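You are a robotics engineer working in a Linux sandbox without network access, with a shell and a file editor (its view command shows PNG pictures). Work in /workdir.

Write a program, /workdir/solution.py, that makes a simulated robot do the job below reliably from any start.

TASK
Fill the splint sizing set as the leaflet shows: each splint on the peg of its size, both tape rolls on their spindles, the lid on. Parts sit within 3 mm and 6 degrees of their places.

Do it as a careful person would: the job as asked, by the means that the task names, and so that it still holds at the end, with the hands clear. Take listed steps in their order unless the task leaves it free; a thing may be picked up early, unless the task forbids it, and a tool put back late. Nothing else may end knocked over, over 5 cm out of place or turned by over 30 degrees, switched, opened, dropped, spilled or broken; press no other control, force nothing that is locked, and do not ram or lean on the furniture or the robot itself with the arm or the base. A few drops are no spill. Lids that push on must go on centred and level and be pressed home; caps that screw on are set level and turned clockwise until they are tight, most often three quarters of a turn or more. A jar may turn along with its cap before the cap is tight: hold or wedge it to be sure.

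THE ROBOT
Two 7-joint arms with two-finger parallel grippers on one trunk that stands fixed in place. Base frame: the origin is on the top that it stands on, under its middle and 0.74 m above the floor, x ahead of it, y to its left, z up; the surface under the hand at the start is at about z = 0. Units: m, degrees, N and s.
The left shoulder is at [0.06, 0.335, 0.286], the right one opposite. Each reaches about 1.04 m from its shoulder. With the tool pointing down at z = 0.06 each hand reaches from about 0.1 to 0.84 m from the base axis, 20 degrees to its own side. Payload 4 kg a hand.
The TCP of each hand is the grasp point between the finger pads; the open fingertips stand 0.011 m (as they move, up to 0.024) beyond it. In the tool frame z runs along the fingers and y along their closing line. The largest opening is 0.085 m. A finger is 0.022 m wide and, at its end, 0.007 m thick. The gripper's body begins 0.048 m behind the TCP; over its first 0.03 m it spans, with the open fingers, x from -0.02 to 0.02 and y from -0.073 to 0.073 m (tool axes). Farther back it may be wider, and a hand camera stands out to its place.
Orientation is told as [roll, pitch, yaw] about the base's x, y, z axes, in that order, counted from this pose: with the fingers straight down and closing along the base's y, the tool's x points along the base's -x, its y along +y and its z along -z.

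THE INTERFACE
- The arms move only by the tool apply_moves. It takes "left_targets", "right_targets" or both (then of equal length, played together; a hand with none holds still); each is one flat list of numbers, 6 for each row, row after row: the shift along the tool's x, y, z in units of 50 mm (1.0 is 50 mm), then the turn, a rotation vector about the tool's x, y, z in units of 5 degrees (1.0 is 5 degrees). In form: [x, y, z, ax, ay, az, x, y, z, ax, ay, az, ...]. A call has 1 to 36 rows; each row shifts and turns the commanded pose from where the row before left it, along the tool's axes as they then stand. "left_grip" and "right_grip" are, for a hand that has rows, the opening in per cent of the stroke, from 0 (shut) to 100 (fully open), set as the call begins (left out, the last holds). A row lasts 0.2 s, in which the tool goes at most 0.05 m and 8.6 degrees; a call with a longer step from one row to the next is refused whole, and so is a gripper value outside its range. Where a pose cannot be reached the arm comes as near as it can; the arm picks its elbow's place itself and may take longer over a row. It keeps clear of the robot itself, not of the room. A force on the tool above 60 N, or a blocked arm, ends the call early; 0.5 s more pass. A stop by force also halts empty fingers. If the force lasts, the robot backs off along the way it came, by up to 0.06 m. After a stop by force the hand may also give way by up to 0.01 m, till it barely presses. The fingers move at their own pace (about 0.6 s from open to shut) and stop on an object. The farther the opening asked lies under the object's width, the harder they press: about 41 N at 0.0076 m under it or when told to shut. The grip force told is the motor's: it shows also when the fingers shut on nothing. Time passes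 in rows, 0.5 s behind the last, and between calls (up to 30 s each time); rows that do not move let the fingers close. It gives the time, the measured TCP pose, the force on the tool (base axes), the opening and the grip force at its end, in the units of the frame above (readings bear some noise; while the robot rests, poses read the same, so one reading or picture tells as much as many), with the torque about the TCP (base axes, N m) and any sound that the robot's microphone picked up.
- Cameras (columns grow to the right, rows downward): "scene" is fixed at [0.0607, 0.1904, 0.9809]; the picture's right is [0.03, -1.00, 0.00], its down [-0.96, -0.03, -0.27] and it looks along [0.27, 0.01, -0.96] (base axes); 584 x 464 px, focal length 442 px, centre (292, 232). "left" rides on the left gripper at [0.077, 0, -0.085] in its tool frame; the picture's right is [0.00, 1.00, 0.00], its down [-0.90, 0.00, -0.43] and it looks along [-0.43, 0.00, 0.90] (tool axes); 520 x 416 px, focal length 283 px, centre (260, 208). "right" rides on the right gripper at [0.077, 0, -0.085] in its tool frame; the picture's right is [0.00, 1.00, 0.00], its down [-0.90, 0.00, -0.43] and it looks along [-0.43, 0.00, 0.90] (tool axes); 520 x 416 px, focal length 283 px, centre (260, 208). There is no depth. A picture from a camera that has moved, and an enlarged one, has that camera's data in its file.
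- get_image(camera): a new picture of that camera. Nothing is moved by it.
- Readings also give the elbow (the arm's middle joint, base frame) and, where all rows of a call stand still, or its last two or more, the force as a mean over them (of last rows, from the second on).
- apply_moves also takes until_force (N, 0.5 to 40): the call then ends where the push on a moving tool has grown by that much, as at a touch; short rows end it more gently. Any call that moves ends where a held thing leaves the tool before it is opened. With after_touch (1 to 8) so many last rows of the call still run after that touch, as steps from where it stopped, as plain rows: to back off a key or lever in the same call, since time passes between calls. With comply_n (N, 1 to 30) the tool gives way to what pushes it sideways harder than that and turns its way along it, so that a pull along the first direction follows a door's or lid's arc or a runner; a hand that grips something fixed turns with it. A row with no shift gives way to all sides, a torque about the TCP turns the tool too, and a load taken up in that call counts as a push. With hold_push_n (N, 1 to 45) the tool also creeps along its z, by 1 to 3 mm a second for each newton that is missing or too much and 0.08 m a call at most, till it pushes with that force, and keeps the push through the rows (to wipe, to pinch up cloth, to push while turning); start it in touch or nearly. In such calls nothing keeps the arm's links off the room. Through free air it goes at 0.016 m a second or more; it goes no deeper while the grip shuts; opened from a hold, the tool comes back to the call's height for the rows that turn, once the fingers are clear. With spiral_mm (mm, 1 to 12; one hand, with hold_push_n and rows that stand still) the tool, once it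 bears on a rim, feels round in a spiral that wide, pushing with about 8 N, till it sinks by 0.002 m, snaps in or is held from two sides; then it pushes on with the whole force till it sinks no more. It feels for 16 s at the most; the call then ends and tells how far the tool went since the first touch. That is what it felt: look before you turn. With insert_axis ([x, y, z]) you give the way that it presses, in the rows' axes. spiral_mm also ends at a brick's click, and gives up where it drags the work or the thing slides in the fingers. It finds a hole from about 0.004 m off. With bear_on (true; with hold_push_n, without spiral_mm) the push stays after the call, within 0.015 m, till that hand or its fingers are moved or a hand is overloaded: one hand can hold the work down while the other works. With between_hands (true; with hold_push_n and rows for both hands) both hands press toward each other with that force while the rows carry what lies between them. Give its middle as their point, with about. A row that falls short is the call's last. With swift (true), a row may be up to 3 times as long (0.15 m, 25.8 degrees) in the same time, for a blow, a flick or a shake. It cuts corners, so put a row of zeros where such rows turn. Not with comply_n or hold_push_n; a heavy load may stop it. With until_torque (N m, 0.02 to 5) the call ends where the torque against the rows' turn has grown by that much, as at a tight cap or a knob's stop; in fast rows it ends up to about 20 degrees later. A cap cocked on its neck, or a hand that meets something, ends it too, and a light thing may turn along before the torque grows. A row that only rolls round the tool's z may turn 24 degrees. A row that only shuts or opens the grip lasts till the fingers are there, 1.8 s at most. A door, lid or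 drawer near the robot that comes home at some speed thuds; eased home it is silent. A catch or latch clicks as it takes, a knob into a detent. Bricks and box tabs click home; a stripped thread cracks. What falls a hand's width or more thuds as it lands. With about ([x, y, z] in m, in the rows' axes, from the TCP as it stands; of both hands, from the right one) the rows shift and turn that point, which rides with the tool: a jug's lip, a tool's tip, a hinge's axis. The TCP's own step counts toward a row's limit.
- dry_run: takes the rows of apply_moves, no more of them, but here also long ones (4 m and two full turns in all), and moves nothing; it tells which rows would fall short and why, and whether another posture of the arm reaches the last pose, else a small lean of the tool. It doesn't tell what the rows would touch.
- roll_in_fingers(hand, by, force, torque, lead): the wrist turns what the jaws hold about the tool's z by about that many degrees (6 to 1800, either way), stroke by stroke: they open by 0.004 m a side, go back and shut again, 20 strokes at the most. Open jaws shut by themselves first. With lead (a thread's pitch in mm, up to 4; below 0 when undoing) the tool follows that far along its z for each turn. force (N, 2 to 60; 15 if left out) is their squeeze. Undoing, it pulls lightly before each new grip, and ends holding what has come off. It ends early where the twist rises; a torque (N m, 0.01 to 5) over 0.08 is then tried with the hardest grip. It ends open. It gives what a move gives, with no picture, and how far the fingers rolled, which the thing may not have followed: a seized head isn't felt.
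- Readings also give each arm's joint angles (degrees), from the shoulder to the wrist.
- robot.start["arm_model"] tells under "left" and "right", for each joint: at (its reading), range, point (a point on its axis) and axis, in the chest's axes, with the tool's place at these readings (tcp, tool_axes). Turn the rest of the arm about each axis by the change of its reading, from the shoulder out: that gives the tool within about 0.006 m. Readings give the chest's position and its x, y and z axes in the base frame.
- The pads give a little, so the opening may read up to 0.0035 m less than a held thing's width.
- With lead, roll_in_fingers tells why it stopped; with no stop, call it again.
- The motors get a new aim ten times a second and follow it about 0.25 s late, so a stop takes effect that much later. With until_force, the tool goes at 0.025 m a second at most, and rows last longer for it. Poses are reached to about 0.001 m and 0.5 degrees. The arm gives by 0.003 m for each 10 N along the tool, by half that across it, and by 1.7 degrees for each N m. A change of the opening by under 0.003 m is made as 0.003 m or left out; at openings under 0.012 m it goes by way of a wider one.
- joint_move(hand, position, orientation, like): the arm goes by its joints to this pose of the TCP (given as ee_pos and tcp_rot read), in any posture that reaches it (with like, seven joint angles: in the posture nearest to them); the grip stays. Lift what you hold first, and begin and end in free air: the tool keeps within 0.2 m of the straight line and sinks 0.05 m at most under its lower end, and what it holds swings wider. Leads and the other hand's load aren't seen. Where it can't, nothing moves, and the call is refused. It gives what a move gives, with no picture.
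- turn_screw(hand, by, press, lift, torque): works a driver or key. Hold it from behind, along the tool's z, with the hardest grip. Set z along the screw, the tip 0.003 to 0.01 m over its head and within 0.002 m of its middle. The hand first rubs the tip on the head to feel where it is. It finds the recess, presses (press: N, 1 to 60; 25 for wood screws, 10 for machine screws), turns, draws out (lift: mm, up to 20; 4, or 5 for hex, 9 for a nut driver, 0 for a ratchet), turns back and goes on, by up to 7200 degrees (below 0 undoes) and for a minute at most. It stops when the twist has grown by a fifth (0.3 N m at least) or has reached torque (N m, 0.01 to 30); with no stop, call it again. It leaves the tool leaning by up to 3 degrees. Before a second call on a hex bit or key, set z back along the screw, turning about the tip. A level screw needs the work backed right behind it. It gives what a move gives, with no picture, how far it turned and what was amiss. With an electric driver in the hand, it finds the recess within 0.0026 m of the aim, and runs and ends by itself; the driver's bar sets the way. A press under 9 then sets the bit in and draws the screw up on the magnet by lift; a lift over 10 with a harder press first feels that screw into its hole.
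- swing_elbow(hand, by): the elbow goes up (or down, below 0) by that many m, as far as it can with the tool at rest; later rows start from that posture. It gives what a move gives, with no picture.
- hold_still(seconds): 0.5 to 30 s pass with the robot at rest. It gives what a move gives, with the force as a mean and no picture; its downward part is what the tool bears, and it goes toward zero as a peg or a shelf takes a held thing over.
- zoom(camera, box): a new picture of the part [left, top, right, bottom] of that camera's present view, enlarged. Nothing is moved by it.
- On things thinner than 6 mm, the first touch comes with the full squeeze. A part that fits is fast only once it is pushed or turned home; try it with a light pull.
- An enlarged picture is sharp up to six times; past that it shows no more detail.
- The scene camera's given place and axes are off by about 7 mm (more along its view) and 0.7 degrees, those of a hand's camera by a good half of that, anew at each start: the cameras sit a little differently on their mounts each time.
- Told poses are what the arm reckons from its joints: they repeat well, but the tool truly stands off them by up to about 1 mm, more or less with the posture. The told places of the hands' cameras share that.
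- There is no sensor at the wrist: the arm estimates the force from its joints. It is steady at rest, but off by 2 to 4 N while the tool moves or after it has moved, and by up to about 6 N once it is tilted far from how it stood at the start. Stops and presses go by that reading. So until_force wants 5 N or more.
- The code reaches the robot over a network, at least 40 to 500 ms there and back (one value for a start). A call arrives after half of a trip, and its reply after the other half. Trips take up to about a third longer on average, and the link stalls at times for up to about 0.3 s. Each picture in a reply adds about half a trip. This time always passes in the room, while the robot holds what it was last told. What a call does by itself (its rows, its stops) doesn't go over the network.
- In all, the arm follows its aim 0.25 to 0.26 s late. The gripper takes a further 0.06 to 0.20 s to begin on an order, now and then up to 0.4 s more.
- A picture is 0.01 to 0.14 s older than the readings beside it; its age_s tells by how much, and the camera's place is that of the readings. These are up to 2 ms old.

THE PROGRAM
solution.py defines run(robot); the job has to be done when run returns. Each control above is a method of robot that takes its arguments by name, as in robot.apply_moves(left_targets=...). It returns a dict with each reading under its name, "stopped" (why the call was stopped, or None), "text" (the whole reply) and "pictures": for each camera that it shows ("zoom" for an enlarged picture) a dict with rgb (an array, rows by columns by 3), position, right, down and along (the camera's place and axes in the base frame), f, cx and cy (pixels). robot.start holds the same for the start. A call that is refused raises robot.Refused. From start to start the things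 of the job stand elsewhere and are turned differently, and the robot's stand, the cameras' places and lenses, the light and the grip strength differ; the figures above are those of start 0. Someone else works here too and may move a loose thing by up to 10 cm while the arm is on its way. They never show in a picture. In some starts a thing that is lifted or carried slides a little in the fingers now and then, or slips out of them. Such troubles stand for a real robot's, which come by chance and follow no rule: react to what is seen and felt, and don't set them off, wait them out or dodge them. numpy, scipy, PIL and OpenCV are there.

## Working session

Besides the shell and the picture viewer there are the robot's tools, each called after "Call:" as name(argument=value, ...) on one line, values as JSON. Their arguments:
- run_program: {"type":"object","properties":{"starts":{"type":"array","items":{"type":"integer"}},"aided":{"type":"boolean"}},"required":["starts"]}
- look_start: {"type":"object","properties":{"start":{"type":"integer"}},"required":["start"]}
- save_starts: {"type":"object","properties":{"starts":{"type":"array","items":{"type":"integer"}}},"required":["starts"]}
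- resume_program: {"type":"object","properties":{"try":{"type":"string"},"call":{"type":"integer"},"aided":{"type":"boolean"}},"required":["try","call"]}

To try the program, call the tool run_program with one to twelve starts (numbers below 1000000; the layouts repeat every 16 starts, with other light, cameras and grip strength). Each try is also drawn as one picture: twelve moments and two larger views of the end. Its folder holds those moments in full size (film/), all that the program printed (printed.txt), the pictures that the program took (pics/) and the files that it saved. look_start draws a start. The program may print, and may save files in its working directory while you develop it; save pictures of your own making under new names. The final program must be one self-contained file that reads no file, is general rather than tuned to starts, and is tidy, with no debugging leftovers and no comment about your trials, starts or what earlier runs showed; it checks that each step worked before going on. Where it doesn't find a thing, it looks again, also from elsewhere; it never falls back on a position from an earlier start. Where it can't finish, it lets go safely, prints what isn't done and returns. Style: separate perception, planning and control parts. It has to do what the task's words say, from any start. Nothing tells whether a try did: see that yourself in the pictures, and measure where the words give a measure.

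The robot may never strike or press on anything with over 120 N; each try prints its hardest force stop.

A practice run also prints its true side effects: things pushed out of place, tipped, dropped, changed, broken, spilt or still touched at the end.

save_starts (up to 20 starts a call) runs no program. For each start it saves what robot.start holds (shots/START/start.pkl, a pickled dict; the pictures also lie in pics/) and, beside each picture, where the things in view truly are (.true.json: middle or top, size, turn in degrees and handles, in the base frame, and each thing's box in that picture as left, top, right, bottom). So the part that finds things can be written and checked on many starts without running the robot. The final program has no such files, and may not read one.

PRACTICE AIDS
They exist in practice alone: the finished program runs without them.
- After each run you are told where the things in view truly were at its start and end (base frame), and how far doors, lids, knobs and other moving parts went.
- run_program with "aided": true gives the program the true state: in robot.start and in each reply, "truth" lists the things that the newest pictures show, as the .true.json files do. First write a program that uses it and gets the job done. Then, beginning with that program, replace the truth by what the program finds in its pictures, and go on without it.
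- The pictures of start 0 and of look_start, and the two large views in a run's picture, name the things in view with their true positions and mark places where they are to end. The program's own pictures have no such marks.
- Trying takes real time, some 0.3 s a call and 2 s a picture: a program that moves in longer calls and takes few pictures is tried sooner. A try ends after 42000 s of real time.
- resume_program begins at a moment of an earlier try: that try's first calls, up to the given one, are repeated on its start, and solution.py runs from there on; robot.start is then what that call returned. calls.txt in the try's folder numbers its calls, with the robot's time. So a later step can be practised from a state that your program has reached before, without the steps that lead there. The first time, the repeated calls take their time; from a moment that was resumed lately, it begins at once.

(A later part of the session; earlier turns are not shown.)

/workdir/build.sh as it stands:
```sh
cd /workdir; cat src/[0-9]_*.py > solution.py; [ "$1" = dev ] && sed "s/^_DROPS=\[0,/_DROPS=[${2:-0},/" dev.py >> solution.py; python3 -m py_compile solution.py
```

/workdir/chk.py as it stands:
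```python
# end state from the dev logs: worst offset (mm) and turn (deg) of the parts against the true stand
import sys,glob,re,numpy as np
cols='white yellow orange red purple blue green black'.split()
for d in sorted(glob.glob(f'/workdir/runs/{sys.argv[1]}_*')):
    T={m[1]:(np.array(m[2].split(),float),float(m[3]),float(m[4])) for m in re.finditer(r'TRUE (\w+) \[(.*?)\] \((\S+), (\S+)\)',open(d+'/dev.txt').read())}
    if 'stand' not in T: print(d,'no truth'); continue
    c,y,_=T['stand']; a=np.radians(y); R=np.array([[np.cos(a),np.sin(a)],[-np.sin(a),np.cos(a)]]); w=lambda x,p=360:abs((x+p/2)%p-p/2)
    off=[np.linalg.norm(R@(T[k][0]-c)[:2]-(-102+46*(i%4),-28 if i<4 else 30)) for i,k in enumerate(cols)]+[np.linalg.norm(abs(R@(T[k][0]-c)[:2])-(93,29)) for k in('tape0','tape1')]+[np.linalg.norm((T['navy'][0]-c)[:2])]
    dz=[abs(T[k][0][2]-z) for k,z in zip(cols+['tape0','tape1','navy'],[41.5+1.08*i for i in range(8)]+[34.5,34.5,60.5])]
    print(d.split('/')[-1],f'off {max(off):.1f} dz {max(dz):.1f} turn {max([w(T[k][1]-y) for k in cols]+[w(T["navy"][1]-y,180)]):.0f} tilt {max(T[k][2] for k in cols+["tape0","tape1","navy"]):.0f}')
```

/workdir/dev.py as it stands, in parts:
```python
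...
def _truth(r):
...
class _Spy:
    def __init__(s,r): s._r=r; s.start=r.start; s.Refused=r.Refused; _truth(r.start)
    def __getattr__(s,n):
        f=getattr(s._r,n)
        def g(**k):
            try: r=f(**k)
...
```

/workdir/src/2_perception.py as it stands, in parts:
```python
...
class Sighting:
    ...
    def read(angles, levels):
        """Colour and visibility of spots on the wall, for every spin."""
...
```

Call:
run_program(starts=[94,84,86,88,90,93], aided=true)

```text
start 94: the program ran to its end; ended at 1344 s after 1016 calls; force stops 0; side effects: fs splint8 on the floor; picture: runs/024_start94/film.png
truly, at the start (base frame, m): sizing stand middle [0.366, 0.222, 0.025], turned -132.0 degrees; white mallet splint middle [0.299, 0.296, 0.02], turned 39.0 degrees; yellow mallet splint middle [0.206, 0.091, 0.021], turned -144.0 degrees; orange mallet splint middle [0.308, -0.054, 0.022], turned -127.0 degrees; red mallet splint middle [0.578, 0.391, 0.023], turned 142.0 degrees; purple mallet splint middle [0.146, 0.204, 0.024], turned -64.0 degrees; blue mallet splint middle [0.217, -0.04, 0.025], turned 107.0 degrees; green mallet splint middle [0.686, 0.243, 0.026], turned -172.0 degrees; black mallet splint middle [0.591, 0.301, 0.027], turned -24.0 degrees; strapping tape roll middle [0.227, 0.352, 0.013], turned -33.0 degrees; strapping tape roll middle [0.237, -0.103, 0.013], turned -143.0 degrees; sizing set lid middle [0.482, 0.115, 0.047], turned -134.0 degrees; sizing set leaflet middle [0.593, -0.027, 0.133], turned -135.0 degrees
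truly, at the end (base frame, m): sizing stand middle [0.366, 0.222, 0.025], turned -132.0 degrees; white mallet splint middle [0.414, 0.317, 0.042], turned -131.0 degrees; yellow mallet splint middle [0.383, 0.283, 0.043], turned -132.0 degrees; orange mallet splint middle [0.353, 0.248, 0.044], turned -132.0 degrees; red mallet splint middle [0.322, 0.214, 0.045], turned -132.0 degrees; purple mallet splint middle [0.457, 0.278, 0.046], turned -132.0 degrees; blue mallet splint middle [0.426, 0.244, 0.047], turned -135.0 degrees; green mallet splint middle [0.396, 0.21, 0.048], turned -132.0 degrees; black mallet splint middle [-0.645, 1.007, -0.725], turned -97.0 degrees; strapping tape roll middle [0.326, 0.134, 0.035], turned -21.0 degrees; strapping tape roll middle [0.283, 0.173, 0.035], turned -119.0 degrees; sizing set lid middle [0.482, 0.115, 0.047], turned -134.0 degrees; set sleeves carton middle [0.237, -0.414, 0.06], turned -133.0 degrees
black splint (size 8): FORCED DROP black at [535. 246. 131.]
black splint (size 8): FORCED DROP black at [438. 544. 133.]
black splint (size 8): the black splint (size 8) cannot be found
black splint (size 8): the black splint (size 8) cannot be found
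black splint (size 8): the black splint (size 8) cannot be found
Not done: black splint (size 8), lid

start 84: the program ran to its end; ended at 895 s after 727 calls; force stops 0; side effects: none; picture: runs/024_start84/film.png
truly, at the start (base frame, m): sizing stand middle [0.355, 0.211, 0.025], turned -135.0 degrees; white mallet splint middle [0.512, 0.311, 0.02], turned 78.0 degrees; yellow mallet splint middle [0.251, 0.091, 0.021], turned 131.0 degrees; orange mallet splint middle [0.156, 0.032, 0.022], turned -22.0 degrees; red mallet splint middle [0.239, 0.41, 0.023], turned -121.0 degrees; purple mallet splint middle [0.21, 0.22, 0.024], turned -51.0 degrees; blue mallet splint middle [0.145, 0.181, 0.025], turned 170.0 degrees; green mallet splint middle [0.651, 0.237, 0.026], turned -98.0 degrees; black mallet splint middle [0.31, 0.388, 0.027], turned 7.0 degrees; strapping tape roll middle [0.463, 0.359, 0.013], turned -55.0 degrees; strapping tape roll middle [0.259, 0.332, 0.013], turned 179.0 degrees; sizing set lid middle [0.467, 0.099, 0.047], turned -135.0 degrees; sizing set leaflet middle [0.588, -0.04, 0.133], turned -133.0 degrees
truly, at the end (base frame, m): sizing stand middle [0.355, 0.211, 0.025], turned -135.0 degrees; white mallet splint middle [0.407, 0.302, 0.042], turned -136.0 degrees; yellow mallet splint middle [0.375, 0.27, 0.043], turned -135.0 degrees; orange mallet splint middle [0.343, 0.237, 0.044], turned -134.0 degrees; red mallet splint middle [0.31, 0.206, 0.045], turned -135.0 degrees; purple mallet splint middle [0.448, 0.262, 0.046], turned -134.0 degrees; blue mallet splint middle [0.416, 0.23, 0.047], turned -136.0 degrees; green mallet splint middle [0.384, 0.197, 0.048], turned -134.0 degrees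; black mallet splint middle [0.351, 0.164, 0.049], turned -134.0 degrees; strapping tape roll middle [0.311, 0.124, 0.035], turned -118.0 degrees; strapping tape roll middle [0.27, 0.166, 0.035], turned 142.0 degrees; sizing set lid middle [0.356, 0.211, 0.061], turned -135.0 degrees; sizing set leaflet middle [0.588, -0.04, 0.133], turned -133.0 degrees
black splint (size 8): FORCED DROP black at [342. 326. 132.]
black splint (size 8): the fingers have missed the black splint (size 8)
black splint (size 8): the fingers have missed the black splint (size 8)
blue splint (size 6): FORCED DROP blue at [416. 230. 131.]
The set is filled and closed.

start 86: the program ran to its end; ended at 1183 s after 761 calls; force stops 0; side effects: none; picture: runs/024_start86/film.png
truly, at the start (base frame, m): sizing stand middle [0.31, 0.19, 0.025], turned -131.0 degrees; white mallet splint middle [0.562, 0.513, 0.02], turned 35.0 degrees; yellow mallet splint middle [0.113, 0.119, 0.021], turned 42.0 degrees; orange mallet splint middle [0.165, 0.255, 0.022], turned 73.0 degrees; red mallet splint middle [0.474, 0.408, 0.023], turned -70.0 degrees; purple mallet splint middle [0.333, -0.105, 0.024], turned -144.0 degrees; blue mallet splint middle [0.195, 0.06, 0.025], turned -149.0 degrees; green mallet splint middle [0.38, 0.47, 0.026], turned 93.0 degrees; black mallet splint middle [0.445, 0.356, 0.027], turned 162.0 degrees; strapping tape roll middle [0.289, 0.377, 0.013], turned 77.0 degrees; strapping tape roll middle [0.25, -0.004, 0.013], turned 5.0 degrees; sizing set lid middle [0.547, 0.181, 0.047], turned -135.0 degrees; sizing set leaflet middle [0.569, -0.065, 0.133], turned -136.0 degrees
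truly, at the end (base frame, m): sizing stand middle [0.311, 0.19, 0.025], turned -132.0 degrees; white mallet splint middle [0.358, 0.284, 0.042], turned -132.0 degrees; yellow mallet splint middle [0.327, 0.25, 0.043], turned -132.0 degrees; orange mallet splint middle [0.296, 0.216, 0.044], turned -132.0 degrees; red mallet splint middle [0.266, 0.181, 0.045], turned -132.0 degrees; purple mallet splint middle [0.401, 0.247, 0.046], turned -130.0 degrees; blue mallet splint middle [0.37, 0.212, 0.047], turned -133.0 degrees; green mallet splint middle [0.34, 0.177, 0.048], turned -133.0 degrees; black mallet splint middle [0.309, 0.143, 0.049], turned -131.0 degrees; strapping tape roll middle [0.271, 0.101, 0.035], turned 89.0 degrees; strapping tape roll middle [0.228, 0.139, 0.035], turned -23.0 degrees; sizing set lid middle [0.311, 0.19, 0.061], turned -132.0 degrees; sizing set leaflet middle [0.569, -0.065, 0.133], turned -136.0 degrees; set sleeves carton middle [0.237, -0.414, 0.06], turned -133.0 degrees
red splint (size 4): FORCED DROP red at [370. 233. 133.]
red splint (size 4): the left arm was stopped (stopped in row 7 (left hand): the held thing left the tool; the commanded pose is now the measured one)
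yellow splint (size 2): FORCED DROP yellow at [146. 154. 132.]
The set is filled and closed.

start 88: the program ran to its end; ended at 669 s after 597 calls; force stops 0; side effects: none; picture: runs/024_start88/film.png
truly, at the start (base frame, m): sizing stand middle [0.367, 0.232, 0.025], turned -137.0 degrees; white mallet splint middle [0.57, 0.272, 0.02], turned -145.0 degrees; yellow mallet splint middle [0.115, 0.04, 0.021], turned -5.0 degrees; orange mallet splint middle [0.254, 0.016, 0.022], turned -175.0 degrees; red mallet splint middle [0.424, 0.519, 0.023], turned -139.0 degrees; purple mallet splint middle [0.285, 0.056, 0.024], turned 12.0 degrees; blue mallet splint middle [0.155, 0.093, 0.025], turned 5.0 degrees; green mallet splint middle [0.61, 0.304, 0.026], turned 168.0 degrees; black mallet splint middle [0.352, 0.378, 0.027], turned -1.0 degrees; strapping tape roll middle [0.553, 0.355, 0.013], turned 168.0 degrees; strapping tape roll middle [0.201, -0.092, 0.013], turned 50.0 degrees; sizing set lid middle [0.463, 0.117, 0.047], turned -135.0 degrees; sizing set leaflet middle [0.609, -0.027, 0.133], turned -133.0 degrees
truly, at the end (base frame, m): sizing stand middle [0.367, 0.232, 0.025], turned -137.0 degrees; white mallet splint middle [0.423, 0.321, 0.042], turned -138.0 degrees; yellow mallet splint middle [0.389, 0.29, 0.043], turned -137.0 degrees; orange mallet splint middle [0.355, 0.259, 0.044], turned -137.0 degrees; red mallet splint middle [0.321, 0.228, 0.045], turned -138.0 degrees; purple mallet splint middle [0.462, 0.279, 0.046], turned -138.0 degrees; blue mallet splint middle [0.428, 0.248, 0.047], turned -138.0 degrees; green mallet splint middle [0.395, 0.216, 0.048], turned -135.0 degrees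; black mallet splint middle [0.36, 0.186, 0.049], turned -137.0 degrees; strapping tape roll middle [0.317, 0.147, 0.035], turned 96.0 degrees; strapping tape roll middle [0.279, 0.19, 0.035], turned 93.0 degrees; sizing set lid middle [0.366, 0.232, 0.061], turned -137.0 degrees; sizing set leaflet middle [0.609, -0.027, 0.133], turned -133.0 degrees; set sleeves carton middle [0.237, -0.414, 0.06], turned -133.0 degrees
black splint (size 8): FORCED DROP black at [361. 350. 133.]
black splint (size 8): FORCED DROP black at [399. 357. 125.]
The set is filled and closed.

start 90: the program ran to its end; ended at 966 s after 762 calls; force stops 0; side effects: none; picture: runs/024_start90/film.png
truly, at the start (base frame, m): sizing stand middle [0.336, 0.299, 0.025], turned 158.0 degrees; white mallet splint middle [0.62, 0.475, 0.02], turned -175.0 degrees; yellow mallet splint middle [0.088, 0.103, 0.021], turned -139.0 degrees; orange mallet splint middle [0.244, 0.098, 0.022], turned 43.0 degrees; red mallet splint middle [0.558, 0.293, 0.023], turned 30.0 degrees; purple mallet splint middle [0.178, 0.026, 0.024], turned 160.0 degrees; blue mallet splint middle [0.18, -0.043, 0.025], turned 9.0 degrees; green mallet splint middle [0.591, 0.249, 0.026], turned 128.0 degrees; black mallet splint middle [0.412, 0.457, 0.027], turned -46.0 degrees; strapping tape roll middle [0.497, 0.419, 0.013], turned 97.0 degrees; strapping tape roll middle [0.256, -0.025, 0.013], turned -161.0 degrees; sizing set lid middle [0.466, 0.112, 0.047], turned -134.0 degrees; sizing set leaflet middle [0.546, -0.083, 0.133], turned -133.0 degrees
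truly, at the end (base frame, m): sizing stand middle [0.336, 0.299, 0.025], turned 158.0 degrees; white mallet splint middle [0.441, 0.288, 0.042], turned 159.0 degrees; yellow mallet splint middle [0.399, 0.305, 0.043], turned 158.0 degrees; orange mallet splint middle [0.355, 0.322, 0.044], turned 159.0 degrees; red mallet splint middle [0.313, 0.338, 0.045], turned 159.0 degrees; purple mallet splint middle [0.42, 0.234, 0.046], turned 158.0 degrees; blue mallet splint middle [0.377, 0.25, 0.047], turned 159.0 degrees; green mallet splint middle [0.334, 0.268, 0.048], turned 159.0 degrees; black mallet splint middle [0.292, 0.285, 0.049], turned 156.0 degrees; strapping tape roll middle [0.239, 0.307, 0.035], turned 33.0 degrees; strapping tape roll middle [0.26, 0.36, 0.035], turned -127.0 degrees; sizing set lid middle [0.337, 0.299, 0.061], turned 159.0 degrees; set sleeves carton middle [0.237, -0.414, 0.06], turned -133.0 degrees; sizing set leaflet middle [0.546, -0.083, 0.133], turned -133.0 degrees
tape roll 2: FORCED DROP tape at [341. 197. 128.]
lid: FORCED DROP navy at [408. 229. 198.]
The set is filled and closed.

start 93: the program ran to its end; ended at 891 s after 732 calls; force stops 0; side effects: none; picture: runs/024_start93/film.png
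truly, at the start (base frame, m): sizing stand middle [0.335, 0.204, 0.025], turned -134.0 degrees; white mallet splint middle [0.52, 0.27, 0.02], turned 151.0 degrees; yellow mallet splint middle [0.119, 0.212, 0.021], turned -117.0 degrees; orange mallet splint middle [0.176, 0.285, 0.022], turned 43.0 degrees; red mallet splint middle [0.416, 0.395, 0.023], turned 95.0 degrees; purple mallet splint middle [0.2, 0.066, 0.024], turned -68.0 degrees; blue mallet splint middle [0.271, 0.349, 0.025], turned 67.0 degrees; green mallet splint middle [0.596, 0.242, 0.026], turned -146.0 degrees; black mallet splint middle [0.531, 0.536, 0.027], turned 3.0 degrees; strapping tape roll middle [0.629, 0.332, 0.013], turned -31.0 degrees; strapping tape roll middle [0.156, -0.008, 0.013], turned 118.0 degrees; sizing set lid middle [0.459, 0.11, 0.047], turned -135.0 degrees; sizing set leaflet middle [0.595, -0.031, 0.133], turned -134.0 degrees
truly, at the end (base frame, m): sizing stand middle [0.335, 0.204, 0.025], turned -134.0 degrees; white mallet splint middle [0.386, 0.296, 0.042], turned -135.0 degrees; yellow mallet splint middle [0.354, 0.264, 0.043], turned -134.0 degrees; orange mallet splint middle [0.322, 0.231, 0.044], turned -134.0 degrees; red mallet splint middle [0.29, 0.198, 0.045], turned -133.0 degrees; purple mallet splint middle [0.428, 0.256, 0.046], turned -135.0 degrees; blue mallet splint middle [0.395, 0.223, 0.047], turned -134.0 degrees; green mallet splint middle [0.363, 0.19, 0.048], turned -134.0 degrees; black mallet splint middle [0.332, 0.158, 0.049], turned -133.0 degrees; strapping tape roll middle [0.291, 0.117, 0.035], turned -124.0 degrees; strapping tape roll middle [0.25, 0.158, 0.035], turned 109.0 degrees; sizing set lid middle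 [0.334, 0.204, 0.061], turned -134.0 degrees; sizing set leaflet middle [0.595, -0.031, 0.133], turned -134.0 degrees; set sleeves carton middle [0.237, -0.414, 0.06], turned -133.0 degrees
red splint (size 4): FORCED DROP red at [394. 355. 135.]
red splint (size 4): the left arm was stopped (stopped in row 2 (left hand): the held thing left the tool; the commanded pose is now the measured one)
red splint (size 4): FORCED DROP red at [423. 422. 132.]
The set is filled and closed.
```

```bash
cd /workdir; sh build.sh dev 0; sed -n '68,76p' runs/023_start94/calls.txt | cut -c1-150; python3 chk.py 024; grep -n "black" runs/024_start84/dev.txt | cut -c1-170 | sed -n '12,50p'
```

```text
68 95.2 s apply_moves
69 96.3 s apply_moves
70 96.5 s dry_run
71 98.4 s apply_moves
72 99.5 s apply_moves
73 99.7 s dry_run
74 101.2 s apply_moves
75 103.7 s joint_move
76 104.9 s hold_still
024_start84 off 1.5 dz 0.5 turn 1 tilt 0
024_start86 off 1.5 dz 0.5 turn 2 tilt 0
024_start88 off 1.8 dz 0.5 turn 2 tilt 0
024_start90 off 1.3 dz 0.5 turn 2 tilt 0
024_start93 off 1.0 dz 0.5 turn 1 tilt 0
024_start94 off 1307.8 dz 774.1 turn 35 tilt 98
42:[110s c87] fit_resting black [378.  299.1  37.6] y-38.5 t95.5 sup 0.87 seen 1.00 | true-est [-0.  -0.1  2. ] y119 tilt 98/95
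43:[110s c87] transfer == black splint (size 8) left yaw -139 lean -8 open 60 TIGHT ENDWISE spin None goal [385.3 526.6  18.1] y-80.0 t95.5
47:[122s c95] fit_resting black [376.9 297.2  37.6] y-36.4 t95.5 sup 0.82 seen 0.91 | true-est [0.4 0.9 2. ] y116 tilt 98/95
51:[132s c100]   !! advance the fingers have missed the black splint (size 8)
52:[134s c104] fit_resting black [377.2 296.4  37.6] y-35.7 t95.5 sup 0.88 seen 0.91 | true-est [0.9 0.5 2. ] y116 tilt 98/95
53:[134s c104] transfer == black splint (size 8) left yaw -136 lean -8 open 60 TIGHT ENDWISE spin None goal [385.3 526.6  18.1] y-80.0 t95.5
55:[138s c109] fit_resting black [377.4 296.8  37.6] y-36.5 t95.5 sup 0.78 seen 0.90 | true-est [1.  0.4 2. ] y116 tilt 98/95
59:[147s c114]   !! advance the fingers have missed the black splint (size 8)
62:[158s c125] fit_fallen black [379.  296.6  39.6] y-38.8 t98.8 sup 0.81 seen 1.00 | true-est [ 0.9 -0.   1.5] y119 tilt 98/99
63:[158s c125] examine black True
64:[160s c128] fit_resting black [379.2 296.6  39.6] y-38.8 t98.8 sup 0.91 seen 0.86 | true-est [0.8 0.  1.5] y119 tilt 98/99
65:[160s c128] transfer == black splint (size 8) left yaw -128 lean 0 open 60 TIGHT ENDWISE spin None goal [385.3 526.4  20. ] y-80.0 t98.8
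67:[166s c133] fit_resting black [379.4 296.5  39.6] y-38.6 t98.8 sup 0.89 seen 0.93 | true-est [0.5 0.1 1.5] y119 tilt 98/99
70:[176s c140] fit_held black d[-0.3  0.5 -0.5] rot[-0.2 -0.   0.4] sup 0.79 seen 0.70 col 0.94 | true-est [ 0.6 -0.   1.5] y117 tilt 97/99
72:[183s c147] fit_held black d[-0.5  0.4 -0.4] rot[-0.6 -0.1  0.7] sup 1.00 seen 0.70 col 0.77 | true-est [-0.3 -0.   0.9] y121 tilt 97/98
75:[194s c155] fit_resting black [385.8 525.3  20. ] y-79.7 t98.8 sup 0.84 seen 1.00 | true-est [-0.6  0.1 -0.8] y129 tilt 98/99
76:[194s c155] transfer == black splint (size 8) left yaw 100 lean -41 open 41 spin None goal [450. 500.   0.] y-80.0 t0.0
80:[202s c161] fit_resting black [384.6 525.   20. ] y-79.5 t98.8 sup 0.63 seen 1.00 | true-est [ 0.6  0.4 -0.8] y129 tilt 98/99
83:[211s c168] fit_held black d[-1.   0.   2.8] rot[-0.2 -0.2 -0.3] sup 0.89 seen 0.65 col 0.52 | true-est [ 0.2  0.3 -0.8] y125 tilt 98/99
87:[223s c176] fit_held black d[-0.5 -0.2  0.1] rot[-0.2  0.9 -0.3] sup 0.90 seen 0.64 col 0.73 | true-est [0.1 1.4 1.5] y11 tilt 1/0
90:[235s c184] fit_resting black [450.1 500.5   0. ] y-80.0 t0.0 sup 0.79 seen 1.00 | true-est [-0.1  1.5 -0.1] y12 tilt 0/0
92:[235s c184] spin_scores SPIN black post 0 off -103 elev 45 max 11.3 err -1.3
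94:[235s c184] transfer == black splint (size 8) left yaw 135 lean 0 open 41 spin 0 goal [350.1 163.9  22. ] y-135.4 t0.0
96:[241s c189] fit_resting black [450.2 500.5   0. ] y-69.3 t0.0 sup 0.90 seen 1.00 | true-est [-0.2  1.5 -0.1] y1 tilt 0/0
99:[250s c196] fit_held black d[-0.9  0.   0.9] rot[-0.1 -0.2  0. ] sup 0.96 seen 0.54 col 0.45 | true-est [-0.5  1.2 -0.1] y1 tilt 0/0
101:[258s c203] fit_held black d[-1.   0.   1.1] rot[-0.2 -0.2 -0. ] sup 0.99 seen 0.54 col 0.96 | true-est [0.1 0.7 0.3] y1 tilt 0/0
106:[268s c211] fit_on_post black d[-0.1  0.   0. ] sup 0.90 seen 1.00 col 0.91 | true-est [ 0.8  0.1 -0.1] y1 tilt 0/0
108:[268s c211] spin_scores SPIN black post 1 off 115 elev 24 max 2.2 err None
114:[273s c216] fit_on_post black d[-0.1 -0.1  0. ] sup 0.88 seen 1.00 col 0.74 | true-est [ 0.6 -0.1 -0.1] y1 tilt 0/0
116:[273s c216] spin_scores SPIN black post 1 off -4 elev 9 max 12.5 err -0.5
118:[273s c216] in_place black splint (size 8) True [ 0.2 -0.   0. ] y1.0 t0.0
435:[861s c691] fit_on_post black d[-0.1 -0.   0. ] sup 0.97 seen 1.00 col 0.74 | true-est [-0.1 -0.1 -0.1] y1 tilt 0/0
437:[861s c691] spin_scores SPIN black post 1 off -40 elev 24 max 12.8 err -0.3
439:[861s c691] in_place black splint (size 8) True [ 0.1 -0.1  0. ] y0.3 t0.0
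504:[894s c727] TRUE black [351. 164.  49.] (-134.0, 0)
```

Call:
resume_program(try="023_start94", call=72, aided=true)

```text
start 94: the program crashed; ended at 100 s after 0 calls; force stops 0; side effects: none; picture: runs/025_start94/film.png
truly, at the start (base frame, m): sizing stand middle [0.366, 0.222, 0.025], turned -132.0 degrees; white mallet splint middle [0.299, 0.296, 0.02], turned 39.0 degrees; yellow mallet splint middle [0.206, 0.091, 0.021], turned -144.0 degrees; orange mallet splint middle [0.308, -0.054, 0.022], turned -127.0 degrees; red mallet splint middle [0.578, 0.391, 0.023], turned 142.0 degrees; purple mallet splint middle [0.146, 0.204, 0.024], turned -64.0 degrees; blue mallet splint middle [0.217, -0.04, 0.025], turned 107.0 degrees; green mallet splint middle [0.686, 0.243, 0.026], turned -172.0 degrees; black mallet splint middle [0.591, 0.301, 0.027], turned -24.0 degrees; strapping tape roll middle [0.227, 0.352, 0.013], turned -33.0 degrees; strapping tape roll middle [0.237, -0.103, 0.013], turned -143.0 degrees; sizing set lid middle [0.482, 0.115, 0.047], turned -134.0 degrees; sizing set leaflet middle [0.593, -0.027, 0.133], turned -135.0 degrees
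truly, at the end (base frame, m): sizing stand middle [0.366, 0.222, 0.025], turned -132.0 degrees; white mallet splint middle [0.299, 0.296, 0.02], turned 39.0 degrees; yellow mallet splint middle [0.206, 0.091, 0.021], turned -144.0 degrees; orange mallet splint middle [0.308, -0.054, 0.022], turned -127.0 degrees; red mallet splint middle [0.578, 0.391, 0.023], turned 142.0 degrees; purple mallet splint middle [0.146, 0.204, 0.024], turned -64.0 degrees; blue mallet splint middle [0.217, -0.04, 0.025], turned 107.0 degrees; green mallet splint middle [0.686, 0.243, 0.026], turned -172.0 degrees; black mallet splint middle [0.459, 0.233, 0.037], turned -125.0 degrees; strapping tape roll middle [0.227, 0.352, 0.013], turned -33.0 degrees; strapping tape roll middle [0.237, -0.103, 0.013], turned -143.0 degrees; sizing set lid middle [0.482, 0.115, 0.047], turned -134.0 degrees; sizing set leaflet middle [0.593, -0.027, 0.133], turned -135.0 degrees; set sleeves carton middle [0.237, -0.414, 0.06], turned -133.0 degrees
Traceback (most recent call last):
  File "solution.py", line 2485, in run
    t=_time.process_time(); _run(_Spy(robot)); _log('END cpu',round(_time.process_time()-t))
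                            ~~~~^^^^^^^^^^^^^
  File "solution.py", line 2361, in run
    job = Job(robot)
  File "solution.py", line 2424, in g
    try: r=f(*a,**k)
           ~^^^^^^^^
  File "solution.py", line 2294, in __init__
    self.robot = Robot(robot, self.planner)
                 ~~~~~^^^^^^^^^^^^^^^^^^^^^
  File "solution.py", line 1790, in __init__
    self.arms = {side: Arm(robot, side) for side in SIDES}
                       ~~~^^^^^^^^^^^^^
  File "solution.py", line 1699, in __init__
    self.camera_in_tool = inverse(self.tool) @ camera_pose(robot.start["pictures"][side])
                                                           ~~~~~~~~~~~~~~~~~~~~~~~^^^^^^
KeyError: 'left'
```

```bash
cd /workdir; python3 - <<'E'
s=open('dev.py').read()
s=s.replace("def __init__(s,r): s._r=r; s.start=r.start; s.Refused=r.Refused; _truth(r.start)",
"""def __init__(s,r):
        s._r=r; s.start=dict(r.start); s.Refused=r.Refused; _truth(r.start)
        if 'left' not in s.start.get('pictures',{}):
            r.hold_still(seconds=1); s.start=dict(r.hold_still(seconds=.5)); s.start['pictures']={k:r.get_image(camera=k)['pictures'][k] for k in('left','right','scene')}""")
open('dev.py','w').write(s)
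E
sh build.sh dev 0
```

```text
(no output)
```

Call:
resume_program(try="023_start94", call=72, aided=true)

```text
start 94: the program ran to its end; ended at 830 s after 578 calls; force stops 0; side effects: none; picture: runs/026_start94/film.png
truly, at the start (base frame, m): sizing stand middle [0.366, 0.222, 0.025], turned -132.0 degrees; white mallet splint middle [0.299, 0.296, 0.02], turned 39.0 degrees; yellow mallet splint middle [0.206, 0.091, 0.021], turned -144.0 degrees; orange mallet splint middle [0.308, -0.054, 0.022], turned -127.0 degrees; red mallet splint middle [0.578, 0.391, 0.023], turned 142.0 degrees; purple mallet splint middle [0.146, 0.204, 0.024], turned -64.0 degrees; blue mallet splint middle [0.217, -0.04, 0.025], turned 107.0 degrees; green mallet splint middle [0.686, 0.243, 0.026], turned -172.0 degrees; black mallet splint middle [0.591, 0.301, 0.027], turned -24.0 degrees; strapping tape roll middle [0.227, 0.352, 0.013], turned -33.0 degrees; strapping tape roll middle [0.237, -0.103, 0.013], turned -143.0 degrees; sizing set lid middle [0.482, 0.115, 0.047], turned -134.0 degrees; sizing set leaflet middle [0.593, -0.027, 0.133], turned -135.0 degrees
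truly, at the end (base frame, m): sizing stand middle [0.366, 0.222, 0.025], turned -132.0 degrees; white mallet splint middle [0.413, 0.317, 0.042], turned -133.0 degrees; yellow mallet splint middle [0.383, 0.282, 0.043], turned -130.0 degrees; orange mallet splint middle [0.352, 0.248, 0.044], turned -133.0 degrees; red mallet splint middle [0.321, 0.214, 0.045], turned -132.0 degrees; purple mallet splint middle [0.457, 0.278, 0.046], turned -132.0 degrees; blue mallet splint middle [0.426, 0.244, 0.047], turned -133.0 degrees; green mallet splint middle [0.395, 0.21, 0.048], turned -132.0 degrees; black mallet splint middle [0.364, 0.176, 0.049], turned -133.0 degrees; strapping tape roll middle [0.282, 0.172, 0.035], turned -16.0 degrees; strapping tape roll middle [0.326, 0.134, 0.035], turned -83.0 degrees; sizing set lid middle [0.367, 0.222, 0.061], turned -132.0 degrees; sizing set leaflet middle [0.593, -0.027, 0.133], turned -135.0 degrees
The set is filled and closed.
```

```bash
cd /workdir; sh build.sh; rm -rf src_v6; cp -r src src_v6; awk 'length>120' solution.py | wc -l; grep -n -i -E "truth|open\(|pickle|debug|TODO|start [0-9]|trial|run [0-9]" solution.py; tail -12 solution.py; cat chk.py
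```

```text
0
        return False


def run(robot):
    job = Job(robot)
    try:
        job.run()
    except MISHAPS as mishap:
        print(f"Stopped: {mishap}")
    job.handling.stand_down()
    left = [part.name for part in job.world.parts if not part.seated]
    print("Not done: " + ", ".join(left) if left else "The set is filled and closed.")
# end state from the dev logs: worst offset (mm) and turn (deg) of the parts against the true stand
import sys,glob,re,numpy as np
cols='white yellow orange red purple blue green black'.split()
for d in sorted(glob.glob(f'/workdir/runs/{sys.argv[1]}_*')):
    T={m[1]:(np.array(m[2].split(),float),float(m[3]),float(m[4])) for m in re.finditer(r'TRUE (\w+) \[(.*?)\] \((\S+), (\S+)\)',open(d+'/dev.txt').read())}
    if 'stand' not in T: print(d,'no truth'); continue
    c,y,_=T['stand']; a=np.radians(y); R=np.array([[np.cos(a),np.sin(a)],[-np.sin(a),np.cos(a)]]); w=lambda x,p=360:abs((x+p/2)%p-p/2)
    off=[np.linalg.norm(R@(T[k][0]-c)[:2]-(-102+46*(i%4),-28 if i<4 else 30)) for i,k in enumerate(cols)]+[np.linalg.norm(abs(R@(T[k][0]-c)[:2])-(93,29)) for k in('tape0','tape1')]+[np.linalg.norm((T['navy'][0]-c)[:2])]
    dz=[abs(T[k][0][2]-z) for k,z in zip(cols+['tape0','tape1','navy'],[41.5+1.08*i for i in range(8)]+[34.5,34.5,60.5])]
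    print(d.split('/')[-1],f'off {max(off):.1f} dz {max(dz):.1f} turn {max([w(T[k][1]-y) for k in cols]+[w(T["navy"][1]-y,180)]):.0f} tilt {max(T[k][2] for k in cols+["tape0","tape1","navy"]):.0f}')
```

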